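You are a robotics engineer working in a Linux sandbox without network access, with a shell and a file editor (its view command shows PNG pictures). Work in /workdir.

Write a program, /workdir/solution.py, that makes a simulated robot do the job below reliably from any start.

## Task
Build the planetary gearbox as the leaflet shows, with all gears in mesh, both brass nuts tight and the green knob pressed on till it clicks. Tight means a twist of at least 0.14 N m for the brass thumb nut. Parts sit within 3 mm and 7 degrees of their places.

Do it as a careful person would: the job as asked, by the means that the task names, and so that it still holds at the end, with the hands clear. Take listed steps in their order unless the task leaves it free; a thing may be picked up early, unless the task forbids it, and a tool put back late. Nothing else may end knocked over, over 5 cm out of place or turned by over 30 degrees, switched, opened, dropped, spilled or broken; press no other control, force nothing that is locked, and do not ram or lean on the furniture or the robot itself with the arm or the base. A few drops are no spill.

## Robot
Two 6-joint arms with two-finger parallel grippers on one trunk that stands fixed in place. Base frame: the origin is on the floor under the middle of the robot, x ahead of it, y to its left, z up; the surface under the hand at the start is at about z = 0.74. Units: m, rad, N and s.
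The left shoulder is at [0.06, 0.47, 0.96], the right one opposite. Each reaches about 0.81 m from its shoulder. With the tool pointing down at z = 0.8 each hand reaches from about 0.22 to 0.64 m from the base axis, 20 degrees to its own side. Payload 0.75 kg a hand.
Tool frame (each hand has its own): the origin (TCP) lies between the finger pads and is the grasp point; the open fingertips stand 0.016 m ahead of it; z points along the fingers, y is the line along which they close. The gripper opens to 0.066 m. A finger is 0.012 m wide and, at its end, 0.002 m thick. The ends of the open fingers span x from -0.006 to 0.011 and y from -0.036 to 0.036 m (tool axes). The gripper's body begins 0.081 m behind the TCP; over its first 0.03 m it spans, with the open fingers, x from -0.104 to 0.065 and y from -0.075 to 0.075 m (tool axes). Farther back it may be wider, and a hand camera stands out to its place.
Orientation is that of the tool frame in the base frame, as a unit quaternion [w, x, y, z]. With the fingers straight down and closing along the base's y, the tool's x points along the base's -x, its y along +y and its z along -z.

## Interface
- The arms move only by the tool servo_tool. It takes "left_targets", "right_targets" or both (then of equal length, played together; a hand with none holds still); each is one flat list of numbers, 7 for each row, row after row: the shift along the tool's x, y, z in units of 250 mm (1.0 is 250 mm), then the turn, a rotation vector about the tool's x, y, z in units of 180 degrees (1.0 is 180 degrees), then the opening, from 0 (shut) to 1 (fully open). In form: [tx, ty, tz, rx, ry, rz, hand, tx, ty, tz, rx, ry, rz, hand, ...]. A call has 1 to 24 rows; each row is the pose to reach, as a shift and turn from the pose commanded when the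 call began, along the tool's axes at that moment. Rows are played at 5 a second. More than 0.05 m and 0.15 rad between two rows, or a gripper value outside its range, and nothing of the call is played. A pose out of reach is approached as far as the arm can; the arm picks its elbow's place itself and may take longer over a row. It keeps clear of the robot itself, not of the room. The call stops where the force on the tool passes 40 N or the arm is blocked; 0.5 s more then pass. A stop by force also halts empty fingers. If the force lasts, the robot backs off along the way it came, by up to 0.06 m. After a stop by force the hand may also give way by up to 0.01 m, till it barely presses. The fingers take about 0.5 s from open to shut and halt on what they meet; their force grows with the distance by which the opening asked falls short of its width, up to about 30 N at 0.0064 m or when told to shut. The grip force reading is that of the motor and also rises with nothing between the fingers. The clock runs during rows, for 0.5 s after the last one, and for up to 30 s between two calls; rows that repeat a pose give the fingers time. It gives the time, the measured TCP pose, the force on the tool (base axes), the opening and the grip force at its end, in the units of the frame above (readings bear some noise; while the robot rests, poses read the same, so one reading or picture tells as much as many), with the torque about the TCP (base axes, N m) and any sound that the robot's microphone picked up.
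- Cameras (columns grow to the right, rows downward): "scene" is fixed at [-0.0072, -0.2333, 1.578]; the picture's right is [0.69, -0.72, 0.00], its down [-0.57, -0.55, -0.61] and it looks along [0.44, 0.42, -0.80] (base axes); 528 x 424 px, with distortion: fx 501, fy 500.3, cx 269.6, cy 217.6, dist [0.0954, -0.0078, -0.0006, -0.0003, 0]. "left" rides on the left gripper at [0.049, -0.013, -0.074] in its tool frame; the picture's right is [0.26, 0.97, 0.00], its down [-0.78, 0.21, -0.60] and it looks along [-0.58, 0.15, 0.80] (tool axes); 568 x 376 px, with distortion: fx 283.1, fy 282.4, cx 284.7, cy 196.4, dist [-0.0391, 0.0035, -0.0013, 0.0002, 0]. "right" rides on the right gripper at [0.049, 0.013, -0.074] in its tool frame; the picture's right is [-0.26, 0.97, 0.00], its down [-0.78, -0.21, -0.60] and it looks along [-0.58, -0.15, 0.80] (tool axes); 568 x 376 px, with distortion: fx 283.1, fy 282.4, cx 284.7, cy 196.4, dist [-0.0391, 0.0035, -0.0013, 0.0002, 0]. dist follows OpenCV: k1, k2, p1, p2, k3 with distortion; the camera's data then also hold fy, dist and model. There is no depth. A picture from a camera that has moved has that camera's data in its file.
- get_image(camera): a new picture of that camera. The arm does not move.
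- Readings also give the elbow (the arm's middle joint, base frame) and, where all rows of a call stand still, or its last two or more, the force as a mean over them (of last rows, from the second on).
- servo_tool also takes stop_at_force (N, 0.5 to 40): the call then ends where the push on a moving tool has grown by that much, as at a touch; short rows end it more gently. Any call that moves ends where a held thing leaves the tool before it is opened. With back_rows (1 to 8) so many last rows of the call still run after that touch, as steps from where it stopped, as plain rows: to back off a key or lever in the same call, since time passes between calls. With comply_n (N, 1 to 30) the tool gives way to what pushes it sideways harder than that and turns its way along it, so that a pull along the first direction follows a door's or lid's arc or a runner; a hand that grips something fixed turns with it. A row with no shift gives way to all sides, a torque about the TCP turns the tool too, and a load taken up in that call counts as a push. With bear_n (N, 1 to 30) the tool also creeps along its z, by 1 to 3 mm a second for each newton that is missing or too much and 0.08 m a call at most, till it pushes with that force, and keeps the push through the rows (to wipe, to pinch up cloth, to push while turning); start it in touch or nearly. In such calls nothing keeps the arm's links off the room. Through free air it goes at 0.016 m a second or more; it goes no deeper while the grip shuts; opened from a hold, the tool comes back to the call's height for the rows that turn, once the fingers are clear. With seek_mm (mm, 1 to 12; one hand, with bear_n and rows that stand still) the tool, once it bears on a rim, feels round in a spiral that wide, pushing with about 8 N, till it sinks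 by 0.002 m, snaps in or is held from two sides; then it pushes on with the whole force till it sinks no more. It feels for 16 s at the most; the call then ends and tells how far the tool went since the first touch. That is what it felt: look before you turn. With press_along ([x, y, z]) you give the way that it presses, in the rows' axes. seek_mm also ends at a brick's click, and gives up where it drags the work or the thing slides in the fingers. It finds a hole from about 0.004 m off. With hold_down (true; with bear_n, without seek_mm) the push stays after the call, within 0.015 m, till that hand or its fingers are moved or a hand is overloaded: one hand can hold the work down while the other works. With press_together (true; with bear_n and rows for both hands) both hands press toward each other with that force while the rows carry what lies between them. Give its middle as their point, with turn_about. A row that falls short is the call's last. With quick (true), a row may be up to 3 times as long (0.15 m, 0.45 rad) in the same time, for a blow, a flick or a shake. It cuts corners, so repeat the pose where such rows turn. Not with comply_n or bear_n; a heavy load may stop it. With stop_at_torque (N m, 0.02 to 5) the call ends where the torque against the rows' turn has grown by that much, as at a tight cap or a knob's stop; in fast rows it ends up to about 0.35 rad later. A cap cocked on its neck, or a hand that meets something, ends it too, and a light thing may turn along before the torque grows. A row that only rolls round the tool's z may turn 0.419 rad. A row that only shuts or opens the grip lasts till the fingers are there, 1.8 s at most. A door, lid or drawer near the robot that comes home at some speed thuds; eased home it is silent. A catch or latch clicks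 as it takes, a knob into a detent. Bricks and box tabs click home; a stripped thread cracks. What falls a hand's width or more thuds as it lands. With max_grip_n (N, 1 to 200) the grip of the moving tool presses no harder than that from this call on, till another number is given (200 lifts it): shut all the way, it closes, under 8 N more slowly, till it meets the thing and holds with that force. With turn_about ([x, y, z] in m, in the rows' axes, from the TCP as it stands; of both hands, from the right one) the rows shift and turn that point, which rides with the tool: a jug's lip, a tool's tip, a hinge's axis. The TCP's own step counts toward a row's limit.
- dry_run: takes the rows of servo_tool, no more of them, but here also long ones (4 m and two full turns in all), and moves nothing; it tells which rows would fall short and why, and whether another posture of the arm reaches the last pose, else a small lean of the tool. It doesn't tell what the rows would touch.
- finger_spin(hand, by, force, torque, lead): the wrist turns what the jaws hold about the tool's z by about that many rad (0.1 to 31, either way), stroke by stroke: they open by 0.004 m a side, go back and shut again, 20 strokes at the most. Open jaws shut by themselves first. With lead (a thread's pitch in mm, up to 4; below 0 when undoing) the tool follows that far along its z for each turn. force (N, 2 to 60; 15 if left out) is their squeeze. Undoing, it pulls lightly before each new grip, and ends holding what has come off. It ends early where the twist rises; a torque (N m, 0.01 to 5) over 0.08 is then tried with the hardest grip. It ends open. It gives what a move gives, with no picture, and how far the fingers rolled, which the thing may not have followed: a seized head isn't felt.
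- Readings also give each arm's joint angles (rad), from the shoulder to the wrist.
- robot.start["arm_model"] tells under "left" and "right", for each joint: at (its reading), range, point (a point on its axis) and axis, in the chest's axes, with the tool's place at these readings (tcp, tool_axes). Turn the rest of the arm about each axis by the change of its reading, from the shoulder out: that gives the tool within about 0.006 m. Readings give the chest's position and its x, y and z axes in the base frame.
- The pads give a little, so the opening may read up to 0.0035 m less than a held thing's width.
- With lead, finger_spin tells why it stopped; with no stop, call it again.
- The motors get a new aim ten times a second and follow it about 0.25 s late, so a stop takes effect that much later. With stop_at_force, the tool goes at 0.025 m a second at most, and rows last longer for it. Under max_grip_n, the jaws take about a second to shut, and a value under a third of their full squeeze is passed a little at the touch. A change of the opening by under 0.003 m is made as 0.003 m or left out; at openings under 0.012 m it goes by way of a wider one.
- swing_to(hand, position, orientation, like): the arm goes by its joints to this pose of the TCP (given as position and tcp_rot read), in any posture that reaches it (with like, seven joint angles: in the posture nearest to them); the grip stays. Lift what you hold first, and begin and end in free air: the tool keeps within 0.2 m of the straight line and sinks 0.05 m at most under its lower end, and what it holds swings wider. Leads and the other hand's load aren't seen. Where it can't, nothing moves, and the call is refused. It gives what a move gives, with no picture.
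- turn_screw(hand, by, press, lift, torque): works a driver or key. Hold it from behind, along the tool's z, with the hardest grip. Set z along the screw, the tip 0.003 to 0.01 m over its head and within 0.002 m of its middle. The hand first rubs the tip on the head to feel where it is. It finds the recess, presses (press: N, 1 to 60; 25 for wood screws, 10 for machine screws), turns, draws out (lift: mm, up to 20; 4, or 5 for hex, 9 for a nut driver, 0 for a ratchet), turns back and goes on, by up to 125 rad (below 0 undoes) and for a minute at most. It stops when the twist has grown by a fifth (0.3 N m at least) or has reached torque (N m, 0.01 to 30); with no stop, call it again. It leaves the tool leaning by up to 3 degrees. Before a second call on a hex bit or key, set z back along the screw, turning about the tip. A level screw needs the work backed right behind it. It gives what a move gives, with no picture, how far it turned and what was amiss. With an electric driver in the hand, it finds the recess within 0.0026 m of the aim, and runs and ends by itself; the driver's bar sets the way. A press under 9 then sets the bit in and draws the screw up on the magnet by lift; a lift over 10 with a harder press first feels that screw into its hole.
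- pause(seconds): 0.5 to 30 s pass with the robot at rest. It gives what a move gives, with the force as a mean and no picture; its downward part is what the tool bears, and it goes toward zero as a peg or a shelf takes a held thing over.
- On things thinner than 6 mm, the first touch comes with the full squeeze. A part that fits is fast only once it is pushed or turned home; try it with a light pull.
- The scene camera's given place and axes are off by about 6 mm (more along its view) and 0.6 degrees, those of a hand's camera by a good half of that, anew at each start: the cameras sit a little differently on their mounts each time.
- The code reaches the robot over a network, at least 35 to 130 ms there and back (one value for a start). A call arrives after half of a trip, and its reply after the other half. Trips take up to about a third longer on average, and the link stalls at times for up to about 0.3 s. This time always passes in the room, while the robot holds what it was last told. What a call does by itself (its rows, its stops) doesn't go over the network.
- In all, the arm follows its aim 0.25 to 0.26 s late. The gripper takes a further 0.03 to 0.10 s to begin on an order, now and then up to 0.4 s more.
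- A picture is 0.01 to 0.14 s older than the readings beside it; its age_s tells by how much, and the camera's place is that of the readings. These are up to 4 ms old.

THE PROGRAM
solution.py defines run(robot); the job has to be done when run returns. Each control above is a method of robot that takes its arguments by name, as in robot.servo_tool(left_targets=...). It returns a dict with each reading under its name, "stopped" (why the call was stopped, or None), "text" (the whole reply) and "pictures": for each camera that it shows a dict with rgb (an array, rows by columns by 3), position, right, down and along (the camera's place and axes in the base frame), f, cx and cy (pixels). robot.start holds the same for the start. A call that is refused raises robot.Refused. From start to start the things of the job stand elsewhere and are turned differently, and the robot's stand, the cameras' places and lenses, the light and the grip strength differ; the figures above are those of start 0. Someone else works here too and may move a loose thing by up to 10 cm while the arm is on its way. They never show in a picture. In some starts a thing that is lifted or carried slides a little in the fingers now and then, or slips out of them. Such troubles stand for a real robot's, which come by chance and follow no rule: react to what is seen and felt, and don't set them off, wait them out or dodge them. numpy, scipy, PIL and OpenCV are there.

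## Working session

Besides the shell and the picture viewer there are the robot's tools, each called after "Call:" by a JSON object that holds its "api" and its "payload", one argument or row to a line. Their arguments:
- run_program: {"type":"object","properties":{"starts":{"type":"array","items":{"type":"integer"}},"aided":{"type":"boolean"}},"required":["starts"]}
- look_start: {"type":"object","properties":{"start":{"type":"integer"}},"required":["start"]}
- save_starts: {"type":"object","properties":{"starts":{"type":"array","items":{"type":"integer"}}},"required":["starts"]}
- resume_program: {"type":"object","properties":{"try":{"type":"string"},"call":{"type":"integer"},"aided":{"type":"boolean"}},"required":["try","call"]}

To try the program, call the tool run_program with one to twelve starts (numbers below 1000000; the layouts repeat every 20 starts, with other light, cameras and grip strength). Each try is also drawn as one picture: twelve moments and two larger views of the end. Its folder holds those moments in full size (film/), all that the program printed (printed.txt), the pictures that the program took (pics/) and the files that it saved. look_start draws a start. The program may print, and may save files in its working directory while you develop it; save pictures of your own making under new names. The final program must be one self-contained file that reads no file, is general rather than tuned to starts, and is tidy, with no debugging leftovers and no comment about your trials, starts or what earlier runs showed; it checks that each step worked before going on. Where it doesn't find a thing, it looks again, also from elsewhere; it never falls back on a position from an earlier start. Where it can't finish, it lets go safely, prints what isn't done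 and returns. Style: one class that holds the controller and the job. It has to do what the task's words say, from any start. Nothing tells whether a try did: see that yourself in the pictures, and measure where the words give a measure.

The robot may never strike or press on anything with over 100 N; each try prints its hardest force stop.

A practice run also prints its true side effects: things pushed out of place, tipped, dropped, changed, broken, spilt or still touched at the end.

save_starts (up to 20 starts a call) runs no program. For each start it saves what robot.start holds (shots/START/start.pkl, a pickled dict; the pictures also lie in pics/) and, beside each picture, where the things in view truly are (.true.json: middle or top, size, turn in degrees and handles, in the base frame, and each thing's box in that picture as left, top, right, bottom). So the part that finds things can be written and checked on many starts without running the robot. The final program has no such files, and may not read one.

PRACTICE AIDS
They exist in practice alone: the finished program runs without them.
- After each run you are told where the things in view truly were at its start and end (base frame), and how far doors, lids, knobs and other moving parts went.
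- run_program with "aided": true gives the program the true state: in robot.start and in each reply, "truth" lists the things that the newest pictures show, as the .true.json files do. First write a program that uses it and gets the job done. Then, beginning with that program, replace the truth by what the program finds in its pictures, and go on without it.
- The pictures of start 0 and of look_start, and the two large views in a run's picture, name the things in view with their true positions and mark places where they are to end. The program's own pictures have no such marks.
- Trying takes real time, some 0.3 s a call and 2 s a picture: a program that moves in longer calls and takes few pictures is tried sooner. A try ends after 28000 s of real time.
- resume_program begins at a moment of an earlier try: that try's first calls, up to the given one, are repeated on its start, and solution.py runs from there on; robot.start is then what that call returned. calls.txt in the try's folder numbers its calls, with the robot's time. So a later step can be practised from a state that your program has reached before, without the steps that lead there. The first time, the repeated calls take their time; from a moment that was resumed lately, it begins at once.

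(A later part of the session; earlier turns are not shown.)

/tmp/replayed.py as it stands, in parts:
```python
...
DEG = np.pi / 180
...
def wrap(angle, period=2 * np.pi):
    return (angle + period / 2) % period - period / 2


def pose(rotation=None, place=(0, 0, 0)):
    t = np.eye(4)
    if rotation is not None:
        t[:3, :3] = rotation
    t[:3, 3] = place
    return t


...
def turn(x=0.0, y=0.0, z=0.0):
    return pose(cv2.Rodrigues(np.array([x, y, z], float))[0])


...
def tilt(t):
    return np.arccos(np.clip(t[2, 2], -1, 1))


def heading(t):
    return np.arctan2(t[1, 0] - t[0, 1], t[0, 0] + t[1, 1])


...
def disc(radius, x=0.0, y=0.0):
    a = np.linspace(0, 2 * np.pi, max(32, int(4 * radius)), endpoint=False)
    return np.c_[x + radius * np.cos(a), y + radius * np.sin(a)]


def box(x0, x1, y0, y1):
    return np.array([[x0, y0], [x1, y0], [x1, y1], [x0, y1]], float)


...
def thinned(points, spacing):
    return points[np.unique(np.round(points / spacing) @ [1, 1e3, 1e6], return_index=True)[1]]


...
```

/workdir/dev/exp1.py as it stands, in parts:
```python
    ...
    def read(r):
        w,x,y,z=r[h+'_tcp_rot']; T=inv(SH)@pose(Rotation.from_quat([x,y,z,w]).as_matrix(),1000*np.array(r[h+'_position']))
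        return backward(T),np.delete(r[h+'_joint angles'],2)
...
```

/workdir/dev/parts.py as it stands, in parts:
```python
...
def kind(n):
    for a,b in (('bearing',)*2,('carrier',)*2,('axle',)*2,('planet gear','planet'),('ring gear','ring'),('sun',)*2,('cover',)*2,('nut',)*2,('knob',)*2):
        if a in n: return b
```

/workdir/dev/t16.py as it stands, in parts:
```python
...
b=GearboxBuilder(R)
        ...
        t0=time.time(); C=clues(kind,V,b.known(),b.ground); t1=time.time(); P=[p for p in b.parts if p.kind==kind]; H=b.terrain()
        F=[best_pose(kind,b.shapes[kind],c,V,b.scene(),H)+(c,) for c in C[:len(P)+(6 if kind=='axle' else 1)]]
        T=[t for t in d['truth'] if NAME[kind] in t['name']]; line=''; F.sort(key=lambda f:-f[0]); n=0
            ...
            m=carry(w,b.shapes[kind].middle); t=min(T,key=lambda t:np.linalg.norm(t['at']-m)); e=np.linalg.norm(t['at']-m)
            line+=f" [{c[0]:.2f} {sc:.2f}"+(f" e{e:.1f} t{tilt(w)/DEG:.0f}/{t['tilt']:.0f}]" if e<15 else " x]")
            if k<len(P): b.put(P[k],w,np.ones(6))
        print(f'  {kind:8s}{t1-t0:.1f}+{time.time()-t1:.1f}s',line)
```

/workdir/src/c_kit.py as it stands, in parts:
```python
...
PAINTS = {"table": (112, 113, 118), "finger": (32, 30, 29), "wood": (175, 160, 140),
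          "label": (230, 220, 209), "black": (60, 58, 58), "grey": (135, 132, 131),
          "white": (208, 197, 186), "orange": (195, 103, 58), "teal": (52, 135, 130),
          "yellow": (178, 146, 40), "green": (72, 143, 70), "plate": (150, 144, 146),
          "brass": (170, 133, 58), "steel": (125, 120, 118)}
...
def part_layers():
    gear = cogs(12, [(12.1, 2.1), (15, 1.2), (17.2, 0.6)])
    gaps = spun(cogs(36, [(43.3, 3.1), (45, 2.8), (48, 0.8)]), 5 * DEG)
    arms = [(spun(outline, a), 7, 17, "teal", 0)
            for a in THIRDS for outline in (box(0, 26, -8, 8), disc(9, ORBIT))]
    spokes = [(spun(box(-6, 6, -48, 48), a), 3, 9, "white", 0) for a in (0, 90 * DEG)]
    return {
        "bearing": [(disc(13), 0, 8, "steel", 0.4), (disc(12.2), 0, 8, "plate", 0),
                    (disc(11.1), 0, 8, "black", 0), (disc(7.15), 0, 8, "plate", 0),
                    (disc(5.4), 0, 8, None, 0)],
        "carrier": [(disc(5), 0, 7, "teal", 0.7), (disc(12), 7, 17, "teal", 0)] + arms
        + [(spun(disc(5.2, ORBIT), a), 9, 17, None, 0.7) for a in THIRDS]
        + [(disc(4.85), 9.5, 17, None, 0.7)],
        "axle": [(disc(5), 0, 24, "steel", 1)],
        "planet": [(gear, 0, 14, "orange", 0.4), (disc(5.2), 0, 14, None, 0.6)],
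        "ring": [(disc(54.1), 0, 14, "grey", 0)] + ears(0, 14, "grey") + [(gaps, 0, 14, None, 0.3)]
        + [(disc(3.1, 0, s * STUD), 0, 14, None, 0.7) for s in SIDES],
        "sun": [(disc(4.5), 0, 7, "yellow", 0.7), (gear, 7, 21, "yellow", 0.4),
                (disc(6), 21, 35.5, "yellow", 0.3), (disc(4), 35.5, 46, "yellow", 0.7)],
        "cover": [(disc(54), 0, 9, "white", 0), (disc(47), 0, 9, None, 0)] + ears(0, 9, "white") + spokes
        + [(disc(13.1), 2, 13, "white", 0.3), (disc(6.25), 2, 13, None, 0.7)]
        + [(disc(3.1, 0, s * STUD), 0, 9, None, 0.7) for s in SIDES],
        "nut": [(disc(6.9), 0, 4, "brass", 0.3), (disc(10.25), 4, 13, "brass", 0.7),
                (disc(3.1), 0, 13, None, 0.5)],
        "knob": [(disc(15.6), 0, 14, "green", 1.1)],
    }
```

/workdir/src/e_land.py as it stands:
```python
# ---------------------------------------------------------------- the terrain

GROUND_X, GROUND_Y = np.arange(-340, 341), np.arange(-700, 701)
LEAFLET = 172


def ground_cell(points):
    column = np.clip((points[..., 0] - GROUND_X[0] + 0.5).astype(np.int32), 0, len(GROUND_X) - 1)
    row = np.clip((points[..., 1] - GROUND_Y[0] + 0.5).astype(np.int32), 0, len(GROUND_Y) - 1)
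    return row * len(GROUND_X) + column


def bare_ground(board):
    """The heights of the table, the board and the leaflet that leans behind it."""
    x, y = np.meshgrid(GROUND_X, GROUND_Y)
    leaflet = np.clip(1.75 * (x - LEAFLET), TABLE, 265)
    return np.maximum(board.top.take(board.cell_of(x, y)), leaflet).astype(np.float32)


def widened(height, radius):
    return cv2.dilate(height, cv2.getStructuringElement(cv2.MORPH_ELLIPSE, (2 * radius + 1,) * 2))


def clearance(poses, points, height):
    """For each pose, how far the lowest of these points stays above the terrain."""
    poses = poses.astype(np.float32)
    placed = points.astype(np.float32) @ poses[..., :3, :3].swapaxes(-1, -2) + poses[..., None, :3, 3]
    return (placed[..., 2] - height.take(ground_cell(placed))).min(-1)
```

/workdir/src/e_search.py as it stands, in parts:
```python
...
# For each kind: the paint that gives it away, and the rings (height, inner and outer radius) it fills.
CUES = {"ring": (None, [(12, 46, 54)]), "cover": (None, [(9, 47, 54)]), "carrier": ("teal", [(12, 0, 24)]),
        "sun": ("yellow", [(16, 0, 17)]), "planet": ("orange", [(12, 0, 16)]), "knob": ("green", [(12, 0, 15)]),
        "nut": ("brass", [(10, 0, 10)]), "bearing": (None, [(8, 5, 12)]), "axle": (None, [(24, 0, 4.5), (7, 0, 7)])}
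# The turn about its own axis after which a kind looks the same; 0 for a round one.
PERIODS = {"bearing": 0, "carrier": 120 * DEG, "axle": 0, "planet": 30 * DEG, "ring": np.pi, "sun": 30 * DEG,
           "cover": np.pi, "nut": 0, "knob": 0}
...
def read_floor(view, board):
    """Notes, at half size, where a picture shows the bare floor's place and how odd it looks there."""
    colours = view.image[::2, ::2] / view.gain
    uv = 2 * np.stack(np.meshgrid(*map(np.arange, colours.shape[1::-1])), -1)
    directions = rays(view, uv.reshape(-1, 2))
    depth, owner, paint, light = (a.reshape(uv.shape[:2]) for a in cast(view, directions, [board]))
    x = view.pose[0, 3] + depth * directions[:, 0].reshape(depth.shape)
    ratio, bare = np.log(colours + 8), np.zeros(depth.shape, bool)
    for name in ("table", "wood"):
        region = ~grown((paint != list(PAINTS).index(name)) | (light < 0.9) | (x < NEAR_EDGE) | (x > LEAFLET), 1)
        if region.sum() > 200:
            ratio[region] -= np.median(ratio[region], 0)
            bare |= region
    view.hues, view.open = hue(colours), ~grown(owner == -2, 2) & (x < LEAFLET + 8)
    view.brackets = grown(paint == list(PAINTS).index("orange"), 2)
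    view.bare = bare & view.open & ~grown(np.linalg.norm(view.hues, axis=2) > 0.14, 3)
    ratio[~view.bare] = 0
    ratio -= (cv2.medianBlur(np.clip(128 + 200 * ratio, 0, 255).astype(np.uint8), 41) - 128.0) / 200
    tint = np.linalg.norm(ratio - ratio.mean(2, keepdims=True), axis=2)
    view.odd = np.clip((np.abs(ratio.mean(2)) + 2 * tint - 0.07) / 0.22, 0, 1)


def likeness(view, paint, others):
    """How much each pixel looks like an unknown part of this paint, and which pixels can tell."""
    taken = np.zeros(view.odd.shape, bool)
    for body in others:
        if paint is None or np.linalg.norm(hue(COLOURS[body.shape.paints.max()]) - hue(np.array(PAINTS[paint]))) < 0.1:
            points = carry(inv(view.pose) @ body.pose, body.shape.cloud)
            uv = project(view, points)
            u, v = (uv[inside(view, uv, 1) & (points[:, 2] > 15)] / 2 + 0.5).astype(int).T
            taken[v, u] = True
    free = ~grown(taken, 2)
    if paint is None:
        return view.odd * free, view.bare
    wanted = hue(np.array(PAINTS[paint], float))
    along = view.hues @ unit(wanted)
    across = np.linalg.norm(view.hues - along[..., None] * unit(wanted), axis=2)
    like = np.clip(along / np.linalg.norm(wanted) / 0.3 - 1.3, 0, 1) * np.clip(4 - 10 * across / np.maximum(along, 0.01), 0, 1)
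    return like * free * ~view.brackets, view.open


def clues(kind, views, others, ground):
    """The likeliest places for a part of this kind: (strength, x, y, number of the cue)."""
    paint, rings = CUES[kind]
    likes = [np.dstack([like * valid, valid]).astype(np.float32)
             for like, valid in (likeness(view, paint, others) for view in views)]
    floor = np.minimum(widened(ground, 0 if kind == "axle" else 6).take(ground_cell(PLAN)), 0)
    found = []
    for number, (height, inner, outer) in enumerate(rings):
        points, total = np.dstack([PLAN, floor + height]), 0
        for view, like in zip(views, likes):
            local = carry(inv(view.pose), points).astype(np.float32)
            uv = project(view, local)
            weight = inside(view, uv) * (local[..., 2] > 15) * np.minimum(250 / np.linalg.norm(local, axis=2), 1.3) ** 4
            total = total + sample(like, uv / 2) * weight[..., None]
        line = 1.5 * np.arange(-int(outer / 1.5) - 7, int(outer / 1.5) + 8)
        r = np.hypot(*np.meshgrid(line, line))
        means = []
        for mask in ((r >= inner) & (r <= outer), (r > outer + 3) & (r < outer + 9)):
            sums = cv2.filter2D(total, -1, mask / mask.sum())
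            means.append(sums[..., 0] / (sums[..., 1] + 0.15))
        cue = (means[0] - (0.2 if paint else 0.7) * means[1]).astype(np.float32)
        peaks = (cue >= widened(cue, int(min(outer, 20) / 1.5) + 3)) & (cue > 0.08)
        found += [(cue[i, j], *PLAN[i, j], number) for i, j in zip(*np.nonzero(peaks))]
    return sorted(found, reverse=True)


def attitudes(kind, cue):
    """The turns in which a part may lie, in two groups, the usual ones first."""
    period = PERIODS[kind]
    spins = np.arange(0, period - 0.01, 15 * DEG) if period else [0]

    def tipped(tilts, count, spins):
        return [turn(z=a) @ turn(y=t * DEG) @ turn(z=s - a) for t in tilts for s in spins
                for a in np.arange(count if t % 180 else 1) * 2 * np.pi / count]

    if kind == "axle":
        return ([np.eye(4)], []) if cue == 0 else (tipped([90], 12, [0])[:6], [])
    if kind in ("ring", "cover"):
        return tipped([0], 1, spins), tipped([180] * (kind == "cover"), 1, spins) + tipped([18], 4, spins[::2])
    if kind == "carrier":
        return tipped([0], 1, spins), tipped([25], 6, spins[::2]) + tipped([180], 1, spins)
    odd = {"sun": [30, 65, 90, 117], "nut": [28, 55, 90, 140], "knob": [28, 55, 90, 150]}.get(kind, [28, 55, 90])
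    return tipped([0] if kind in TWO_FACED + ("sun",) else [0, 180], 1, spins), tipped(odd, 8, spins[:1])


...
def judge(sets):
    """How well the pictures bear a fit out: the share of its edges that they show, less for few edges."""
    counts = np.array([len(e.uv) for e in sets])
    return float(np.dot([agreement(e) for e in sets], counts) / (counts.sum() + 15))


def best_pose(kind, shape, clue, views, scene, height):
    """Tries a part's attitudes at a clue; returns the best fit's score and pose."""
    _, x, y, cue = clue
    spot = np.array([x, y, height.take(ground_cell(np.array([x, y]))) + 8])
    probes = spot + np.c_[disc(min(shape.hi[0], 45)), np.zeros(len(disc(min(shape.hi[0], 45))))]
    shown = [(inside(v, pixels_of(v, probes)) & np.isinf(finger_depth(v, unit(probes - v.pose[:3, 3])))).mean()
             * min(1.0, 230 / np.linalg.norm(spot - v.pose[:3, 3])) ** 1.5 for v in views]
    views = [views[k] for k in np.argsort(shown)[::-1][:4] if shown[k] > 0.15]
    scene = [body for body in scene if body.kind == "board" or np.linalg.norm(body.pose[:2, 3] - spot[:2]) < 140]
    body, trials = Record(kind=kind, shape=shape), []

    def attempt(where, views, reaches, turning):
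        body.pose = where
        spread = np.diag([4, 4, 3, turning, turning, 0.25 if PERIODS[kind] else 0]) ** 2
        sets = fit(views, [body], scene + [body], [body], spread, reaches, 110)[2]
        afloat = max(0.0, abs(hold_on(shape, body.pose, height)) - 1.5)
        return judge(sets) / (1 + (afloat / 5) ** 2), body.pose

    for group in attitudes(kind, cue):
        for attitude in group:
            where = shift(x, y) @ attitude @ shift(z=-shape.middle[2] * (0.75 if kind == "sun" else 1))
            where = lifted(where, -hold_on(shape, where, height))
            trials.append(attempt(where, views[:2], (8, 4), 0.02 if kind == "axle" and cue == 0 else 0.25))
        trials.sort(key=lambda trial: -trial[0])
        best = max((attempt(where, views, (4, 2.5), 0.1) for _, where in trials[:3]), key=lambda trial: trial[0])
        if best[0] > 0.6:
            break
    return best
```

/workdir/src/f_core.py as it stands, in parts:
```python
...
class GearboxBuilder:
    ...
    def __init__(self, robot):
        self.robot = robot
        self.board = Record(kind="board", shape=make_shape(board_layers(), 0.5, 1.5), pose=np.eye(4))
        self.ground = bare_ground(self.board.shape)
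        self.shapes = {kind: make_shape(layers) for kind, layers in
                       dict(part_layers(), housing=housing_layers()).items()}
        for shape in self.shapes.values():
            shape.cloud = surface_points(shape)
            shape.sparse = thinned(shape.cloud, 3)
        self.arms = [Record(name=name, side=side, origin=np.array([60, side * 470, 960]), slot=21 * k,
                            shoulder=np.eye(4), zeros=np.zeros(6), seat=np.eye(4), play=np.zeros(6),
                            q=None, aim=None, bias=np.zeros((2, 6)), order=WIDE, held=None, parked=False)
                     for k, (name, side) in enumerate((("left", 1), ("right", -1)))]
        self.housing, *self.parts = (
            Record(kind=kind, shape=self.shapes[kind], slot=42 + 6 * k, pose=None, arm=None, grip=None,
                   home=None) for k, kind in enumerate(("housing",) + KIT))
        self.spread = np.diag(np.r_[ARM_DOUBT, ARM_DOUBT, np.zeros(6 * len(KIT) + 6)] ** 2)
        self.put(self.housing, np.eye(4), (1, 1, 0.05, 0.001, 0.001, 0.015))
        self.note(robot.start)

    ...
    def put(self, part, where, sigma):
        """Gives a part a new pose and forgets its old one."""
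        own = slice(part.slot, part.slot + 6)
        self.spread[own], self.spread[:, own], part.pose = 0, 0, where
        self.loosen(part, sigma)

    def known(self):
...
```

```bash
cd /workdir; python - <<'E'
import re
def sub(f,a,b,n=1):
    s=open(f).read(); assert a in s,(f,a); open(f,'w').write(s.replace(a,b))
sub('src/e_land.py','LEAFLET = 172','LEAFLET = 148')
sub('src/c_kit.py','''        "knob": [(disc(15.6), 0, 14, "green", 1.1)],
''','''        "knob": [(disc(15.6), 0, 14, "green", 1.1), (disc(4), 0, 11, None, 0.5)],
        # A lying axle mirrors the table, and shows only as the image of the lamps in it.
        "streak": [(box(0, 1, -4, 4), 0, 24, "black", 0), (disc(1.4, 2.4), 1, 23, "label", 0)],
''')
sub('src/e_search.py','''    view.odd = np.clip((np.abs(ratio.mean(2)) + 2 * tint - 0.07) / 0.22, 0, 1)
''','''    bright = ratio.mean(2)
    view.odd = {"odd": np.clip((np.abs(bright) + 2 * tint - 0.07) / 0.22, 0, 1),
                "gleam": np.clip((np.maximum(bright, -0.15 * bright) + 2 * tint - 0.07) / 0.22, 0, 1)}
''')
sub('src/e_search.py','''    taken = np.zeros(view.odd.shape, bool)
    for body in others:
        if paint is None or np''','''    taken = np.zeros(view.bare.shape, bool)
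    for body in others:
        if paint in view.odd or np''')
sub('src/e_search.py','''    if paint is None:
        return view.odd * free, view.bare''','''    if paint in view.odd:
        return view.odd[paint] * free, view.bare''')
sub('src/e_search.py','"ring": (None,','"ring": ("odd",'); sub('src/e_search.py','"cover": (None,','"cover": ("odd",'); sub('src/e_search.py','"bearing": (None,','"bearing": ("odd",')
sub('src/e_search.py','"axle": (None, [(24, 0, 4.5), (7, 0, 7)])','"axle": ("gleam", [(24, 0, 4.5), (7, 0, 6)])')
sub('src/e_search.py','(0.2 if paint else 0.7)','(0.2 if paint in PAINTS else 0.7)')
sub('src/e_search.py','period - 0.01, 15 * DEG)','period - 0.01, (10 if kind == "ring" else 15) * DEG)')
sub('src/e_search.py','tipped([90], 12, [0])[:6]','[turn(z=a) @ turn(y=-90 * DEG) for a in np.arange(0, 180, 22.5) * DEG]')
sub('src/e_search.py','''def best_pose(kind, shape, clue, views, scene, height):
    """Tries a part's attitudes at a clue; returns the best fit's score and pose."""
    _, x, y, cue = clue
''','''def shape_at(shapes, kind, where):
    return shapes["streak" if kind == "axle" and abs(where[2, 2]) < 0.4 else kind]


def best_pose(kind, shapes, clue, views, scene, height):
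    """Tries a part's attitudes at a clue; returns the best fit's score and pose."""
    _, x, y, cue = clue
    shape = shapes[kind]
''')
sub('src/e_search.py','''        body.pose = where
        spread = np.diag([4, 4, 3, turning, turning, 0.25 if PERIODS[kind] else 0]) ** 2
''','''        body.pose, body.shape = where, shape_at(shapes, kind, where)
        spread = np.diag([4, 4, 3, turning, turning, 0.25 if PERIODS[kind] else 0]) ** 2
        if kind == "axle":
            spread = np.diag([4, 4, 0.5, 0.02, 0.02, 0] if cue == 0 else [0.5, 4, 4, 0.3, 0.02, 0]) ** 2
''')
sub('src/e_search.py','''        return judge(sets) / (1 + (afloat / 5) ** 2), body.pose''','''        return judge(sets) / (1 + (afloat / 5) ** 2) * (1 + 0.04 * body.pose[2, 2]), body.pose''')
sub('src/e_search.py','0.02 if kind == "axle" and cue == 0 else 0.25','0.25')
sub('src/f_core.py','''            shape.sparse = thinned(shape.cloud, 3)
''','''            shape.sparse = thinned(shape.cloud, 3)
        self.shapes["streak"].cloud = self.shapes["axle"].cloud
''')
sub('src/f_core.py','''        self.spread[own], self.spread[:, own], part.pose = 0, 0, where
''','''        self.spread[own], self.spread[:, own], part.pose = 0, 0, where
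        part.shape = shape_at(self.shapes, part.kind, where)
''')
sub('dev/t16.py','best_pose(kind,b.shapes[kind],','best_pose(kind,b.shapes,')
sub('dev/t16.py','''t{tilt(w)/DEG:.0f}/{t['tilt']:.0f}]"''','''t{tilt(w)/DEG:.0f}/{t['tilt']:.0f}"+(f" y{wrap(heading(w)/DEG-t['yaw']-90,PERIODS[kind]/DEG):.0f}]" if kind in('ring','cover','carrier') else ']')''')
sub('dev/t16.py',"print(f'  {kind:8s}{t1-t0:.1f}+{time.time()-t1:.1f}s',line)","print(f' {kind[:4]}'+line,end='\\n' if kind in('sun','nut','axle') else '')")
sub('dev/t16.py',"e<15","e<(20 if kind=='carrier' else 8)")
E
(python dev/t16.py 100 101 102 103 104 > /tmp/a.txt & python dev/t16.py 105 106 107 108 109 > /tmp/b.txt; wait); cat /tmp/a.txt /tmp/b.txt | sed 's/0\.\([0-9][0-9]\)/.\1/g'
```

```text
100 floor 3.7
 ring [.57 .62 e0.6 t0/0 y-0] [.67 .15 x] cove [.70 .73 e1.1 t0/0 y-1] [.38 .01 x] carr [.58 .72 e12.7 t16/16 y2] sun [.87 .46 e0.5 t29/30] [.41 .07 x]
 plan [.84 .63 e0.9 t1/0] [.87 .63 e0.8 t0/0] [.91 .56 e0.7 t21/22] [.08 .07 x] knob [.94 .70 e0.8 t4/0] nut [.93 .69 e1.4 t3/0] [.91 .63 e0.1 t2/0]
 bear [.78 .64 e1.0 t5/0] [.63 .25 x] axle [.77 .59 e0.5 t1/0] [.69 .57 e0.5 t1/0] [.74 .55 e0.7 t1/0] [.27 .13 x] [.38 .12 x] [.47 .11 x] [.51 .10 x] [.58 .10 x] [.42 .09 x]
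101 floor 3.2
 ring [.54 .45 e0.6 t0/0 y70] [.68 .07 x] cove [.69 .72 e0.8 t0/0 y-0] [.30 .11 x] carr [.55 .66 e13.7 t0/0 y-0] sun [.82 .58 e0.5 t1/0] [.32 .06 x]
 plan [.86 .64 e0.9 t1/0] [.85 .64 e1.0 t1/0] [.89 .60 e0.5 t0/0] [.13 .07 x] knob [.92 .65 e1.0 t26/24] nut [.82 .61 e1.0 t178/180] [.85 .60 e0.7 t51/51]
 bear [.71 .58 e1.0 t5/0] [.56 .11 x] axle [.36 .59 e0.6 t90/90] [.33 .56 e1.0 t92/90] [.74 .54 e0.6 t2/0] [.47 .28 x] [.72 .11 x] [.62 .10 x] [.47 .09 x] [.42 .05 x] [.31 .04 x]
102 floor 3.3
 ring [.60 .59 e0.6 t0/0 y0] [.69 .09 x] cove [.70 .60 e0.7 t0/0 y-90] [.36 .06 x] carr [.59 .61 e14.3 t164/15 y46] sun [.83 .31 e0.9 t115/117] [.36 .06 x]
 plan [.86 .66 e1.1 t0/0] [.86 .65 e1.0 t0/0] [.90 .57 e0.7 t42/43] [.10 .11 x] knob [.95 .68 e0.6 t5/0] nut [.91 .70 e1.4 t3/0] [.85 .64 e1.3 t2/0]
 bear [.81 .53 e1.7 t4/0] [.55 .44 x] axle [.80 .64 e0.2 t1/0] [.74 .61 e0.7 t1/0] [.38 .48 e1.2 t90/90] [.46 .31 x] [.71 .10 x] [.58 .10 x] [.40 .10 x] [.35 .08 x] [.38 .06 x]
103 floor 3.5
 ring [.59 .64 e0.7 t0/0 y-0] [.67 .09 x] cove [.70 .74 e0.8 t0/0 y-0] [.35 .14 x] carr [.53 .65 e0.5 t9/9 y-0] sun [.84 .55 e0.4 t1/0] [.35 .07 x]
 plan [.87 .67 e1.2 t0/0] [.94 .60 e0.4 t24/24] [.85 .55 e0.7 t0/0] [.08 .08 x] knob [.91 .63 e0.7 t4/0] nut [.86 .61 e1.8 t2/0] [.77 .57 e1.4 t2/0]
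 bear [.75 .53 e1.4 t52/51] [.62 .09 x] axle [.78 .58 e0.8 t1/0] [.77 .53 e0.4 t1/0] [.38 .44 e0.9 t2/0] [.56 .14 x] [.67 .09 x] [.29 .07 x] [.40 .07 x] [.31 .03 x] [.35 .02 x]
104 floor 2.0
 ring [.56 .53 e0.5 t0/0 y60] [.67 .08 x] cove [.69 .73 e0.5 t0/0 y0] [.36 .12 x] carr [.61 .73 e13.2 t21/21 y1] sun [.77 .48 e0.2 t1/0] [.37 .06 x]
 plan [.88 .59 e0.3 t0/0] [.88 .58 e0.8 t1/0] [.85 .58 e0.1 t1/0] knob [.92 .67 e0.0 t43/43] nut [.91 .57 e1.3 t4/0] [.74 .56 e0.9 t6/0]
 bear [.80 .62 e0.5 t1/0] [.61 .09 x] axle [.78 .64 e1.0 t1/0] [.48 .49 e1.1 t1/0] [.64 .27 e7.1 t3/0] [.46 .18 e7.3 t88/0] [.50 .13 x] [.61 .10 x] [.40 .09 x] [.35 .02 x] [.35 .01 x]
105 floor 3.8
 ring [.62 .19 x] [.65 .10 x] cove [.68 .64 e1.1 t0/0 y-0] [.36 .13 x] carr [.54 .61 e1.0 t0/0 y0] sun [.84 .54 e1.2 t0/0] [.31 .07 x]
 plan [.86 .65 e0.8 t1/0] [.85 .63 e0.9 t0/0] [.86 .56 e0.2 t1/0] [.10 .07 x] knob [.96 .67 e0.9 t4/0] nut [.87 .63 e0.6 t179/180] [.72 .54 e0.8 t4/0]
 bear [.89 .59 e0.8 t3/0] [.58 .27 x] axle [.80 .54 e0.9 t1/0] [.74 .51 e0.4 t1/0] [.52 .36 x] [.44 .29 x] [.44 .14 e2.5 t93/0] [.56 .11 x] [.55 .09 x] [.68 .09 x] [.33 .06 x]
106 floor 2.4
 ring [.58 .63 e0.4 t0/0 y-0] [.71 .15 x] cove [.72 .70 e1.1 t0/0 y-0] [.29 .10 x] carr [.63 .70 e13.5 t37/37 y2] sun [.83 .56 e0.5 t0/0] [.36 .07 x]
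 plan [.85 .69 e1.2 t0/0] [.86 .64 e0.5 t1/0] [.84 .61 e0.3 t1/0] knob [.93 .67 e0.3 t24/23] nut [.95 .69 e1.9 t4/0] [.85 .63 e1.0 t5/0]
 bear [.84 .63 e0.5 t2/0] [.58 .19 x] axle [.77 .64 e0.1 t2/0] [.36 .59 e0.7 t0/0] [.33 .51 e0.8 t88/90] [.56 .11 x] [.35 .09 x] [.49 .07 x] [.33 .06 x] [.31 .05 x] [.43 .01 x]
107 floor 3.5
 ring [.56 .23 x] [.64 .17 x] cove [.64 .68 e1.0 t0/0 y0] [.40 .02 x] carr [.56 .69 e13.2 t20/19 y-0] sun [.81 .53 e0.5 t1/0] [.37 .06 x]
 plan [.88 .65 e0.4 t0/0] [.87 .64 e1.1 t0/0] [.84 .62 e0.8 t1/0] [.19 .12 x] knob [.96 .70 e0.6 t5/0] nut [.90 .64 e1.4 t2/0] [.92 .63 e0.8 t31/33]
 bear [.82 .57 e1.0 t3/0] [.67 .37 x] axle [.69 .61 e0.1 t1/0] [.78 .60 e0.7 t0/0] [.50 .41 e0.8 t89/89] [.32 .38 x] [.56 .13 x] [.60 .11 x] [.30 .07 x] [.36 .03 x] [.30 .02 x]
108 floor 4.6
 ring [.59 .30 e0.5 t0/0 y40] [.57 .10 x] cove [.59 .17 x] [.39 .03 x] carr [.56 .59 e1.0 t1/0 y0] sun [.79 .46 e0.5 t1/0] [.38 .06 x]
 plan [.91 .61 e1.0 t1/0] [.87 .60 e0.8 t0/0] [.92 .60 e0.3 t29/29] [.12 .06 x] knob [.93 .64 e0.9 t32/31] nut [.92 .58 e0.8 t3/0] [.79 .42 e0.6 t63/58]
 bear [.80 .52 e0.6 t8/0] [.65 .17 x] axle [.83 .52 e1.4 t4/0] [.79 .47 e0.9 t1/0] [.81 .46 e0.4 t2/0] [.56 .35 x] [.71 .11 x] [.55 .10 e6.5 t86/0] [.67 .09 x] [.56 .08 x] [.57 .06 x]
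109 floor 3.0
 ring [.59 .61 e0.9 t0/0 y-0] [.67 .19 x] cove [.69 .71 e0.6 t0/0 y0] [.45 .12 x] carr [.55 .72 e0.2 t8/8 y-0] sun [.73 .45 e1.1 t90/90] [.38 .06 x]
 plan [.84 .66 e0.6 t0/0] [.88 .60 e0.3 t1/0] [.84 .59 e0.8 t1/0] knob [.94 .68 e0.6 t3/0] nut [.95 .64 e0.8 t4/0] [.84 .57 e1.2 t4/0]
 bear [.79 .65 e1.0 t5/0] [.63 .27 x] axle [.82 .59 e1.0 t1/0] [.67 .43 e0.4 t0/0] [.42 .16 x] [.39 .12 x] [.62 .12 x] [.41 .10 x] [.42 .10 x] [.37 .09 x] [.64 .08 x]
```

```bash
cd /workdir; ls -la . src dev; wc -l src/*.py
```

```text
.:
total 136
drwxr-xr-x  9 agent agent  4096 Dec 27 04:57 .
drwxr-xr-x 22 root  root   4096 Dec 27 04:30 ..
drwxr-xr-x  2 agent agent  4096 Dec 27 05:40 dev
drwxr-xr-x  2 agent agent  4096 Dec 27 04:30 pics
drwxr-xr-x 26 agent agent  4096 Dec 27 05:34 runs
drwxr-xr-x 22 agent agent  4096 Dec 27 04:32 shots
-rw-r--r--  1 agent agent 54894 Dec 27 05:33 solution.py
drwxr-xr-x  2 agent agent  4096 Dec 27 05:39 src
drwxr-xr-x  3 agent agent  4096 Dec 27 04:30 start0
-rw-r--r--  1 agent agent  1005 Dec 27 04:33 summ.py
-rw-r--r--  1 agent agent 36535 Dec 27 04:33 summ.txt
drwxr-xr-x  2 agent agent  4096 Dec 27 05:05 v

dev:
total 1200688
drwxr-xr-x 2 agent agent      4096 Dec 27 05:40 .
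drwxr-xr-x 9 agent agent      4096 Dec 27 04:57 ..
-rw-r--r-- 1 agent agent       653 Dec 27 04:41 an1.py
-rw-r--r-- 1 agent agent       817 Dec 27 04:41 an2.py
-rw-r--r-- 1 agent agent      2977 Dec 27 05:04 ba.py
-rw-r--r-- 1 agent agent     12806 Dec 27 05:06 ba1.pkl
-rw-r--r-- 1 agent agent      1986 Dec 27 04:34 base0.py
-rw-r--r-- 1 agent agent      3826 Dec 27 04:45 base1.py
-rw-r--r-- 1 agent agent       569 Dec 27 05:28 build.py
-rw-r--r-- 1 agent agent     36568 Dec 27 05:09 cams.pkl
-rw-r--r-- 1 agent agent      1108 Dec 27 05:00 core.py
-rw-r--r-- 1 agent agent       453 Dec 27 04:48 crops.py
-rw-r--r-- 1 agent agent      2180 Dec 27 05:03 data.py
-rw-r--r-- 1 agent agent       854 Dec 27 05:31 e_rep.py
-rw-r--r-- 1 agent agent       326 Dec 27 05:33 e_survey.py
-rw-r--r-- 1 agent agent      1355 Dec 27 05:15 exp1.py
-rw-r--r-- 1 agent agent  92286106 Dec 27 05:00 fing.pkl
-rw-r--r-- 1 agent agent       927 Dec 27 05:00 fing.py
-rw-r--r-- 1 agent agent      2531 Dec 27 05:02 fing2.py
-rw-r--r-- 1 agent agent       368 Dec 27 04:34 geo0.py
-rw-r--r-- 1 agent agent      2139 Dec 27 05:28 hooks.py
-rw-r--r-- 1 agent agent      1062 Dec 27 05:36 mkviews.py
-rw-r--r-- 1 agent agent      1082 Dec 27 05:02 mounts.pkl
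-rw-r--r-- 1 agent agent      2322 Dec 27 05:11 par.pkl
-rw-r--r-- 1 agent agent      3570 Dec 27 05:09 parts.py
-rw-r--r-- 1 agent agent      1316 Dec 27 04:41 plot.py
-rw-r--r-- 1 agent agent      2060 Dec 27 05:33 replay.py
-rw-r--r-- 1 agent agent       618 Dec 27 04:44 show.py
-rw-r--r-- 1 agent agent 206957914 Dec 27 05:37 survey.pkl
-rw-r--r-- 1 agent agent      1750 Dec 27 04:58 t1.py
-rw-r--r-- 1 agent agent       526 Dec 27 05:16 t10.py
-rw-r--r-- 1 agent agent       770 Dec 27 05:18 t11.py
-rw-r--r-- 1 agent agent      1134 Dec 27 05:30 t12.py
-rw-r--r-- 1 agent agent       278 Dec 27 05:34 t13.py
-rw-r--r-- 1 agent agent       874 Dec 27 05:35 t14.py
-rw-r--r-- 1 agent agent       826 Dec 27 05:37 t15.py
-rw-r--r-- 1 agent agent      1562 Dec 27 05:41 t16.py
-rw-r--r-- 1 agent agent       785 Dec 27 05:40 t17.py
-rw-r--r-- 1 agent agent       639 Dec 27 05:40 t18.py
-rw-r--r-- 1 agent agent      1827 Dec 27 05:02 t2.py
-rw-r--r-- 1 agent agent       508 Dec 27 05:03 t3.py
-rw-r--r-- 1 agent agent      2720 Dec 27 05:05 t4.py
-rw-r--r-- 1 agent agent       550 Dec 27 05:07 t5.py
-rw-r--r-- 1 agent agent      2371 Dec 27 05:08 t6.py
-rw-r--r-- 1 agent agent      2727 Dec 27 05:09 t7.py
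-rw-r--r-- 1 agent agent       902 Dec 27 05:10 t8.py
-rw-r--r-- 1 agent agent      1415 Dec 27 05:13 t9.py
-rw-r--r-- 1 agent agent 464989991 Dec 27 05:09 views.pkl
-rw-r--r-- 1 agent agent 465027611 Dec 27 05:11 views2.pkl

src:
total 92
drwxr-xr-x 2 agent agent  4096 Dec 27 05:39 .
drwxr-xr-x 9 agent agent  4096 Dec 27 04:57 ..
-rw-r--r-- 1 agent agent  1715 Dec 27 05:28 a_math.py
-rw-r--r-- 1 agent agent  5664 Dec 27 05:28 b_shape.py
-rw-r--r-- 1 agent agent  3846 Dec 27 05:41 c_kit.py
-rw-r--r-- 1 agent agent 12804 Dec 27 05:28 d_see.py
-rw-r--r-- 1 agent agent  4410 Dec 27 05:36 e_hand.py
-rw-r--r-- 1 agent agent  3363 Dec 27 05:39 e_kin.py
-rw-r--r-- 1 agent agent  1182 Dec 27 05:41 e_land.py
-rw-r--r-- 1 agent agent  8578 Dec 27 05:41 e_search.py
-rw-r--r-- 1 agent agent  6569 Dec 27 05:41 f_core.py
-rw-r--r-- 1 agent agent  5979 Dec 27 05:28 g_move.py
-rw-r--r-- 1 agent agent  7244 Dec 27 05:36 h_look.py
   74 src/a_math.py
  116 src/b_shape.py
   69 src/c_kit.py
  263 src/d_see.py
   94 src/e_hand.py
   78 src/e_kin.py
   30 src/e_land.py
  154 src/e_search.py
  127 src/f_core.py
  110 src/g_move.py
  132 src/h_look.py
 1247 total
```

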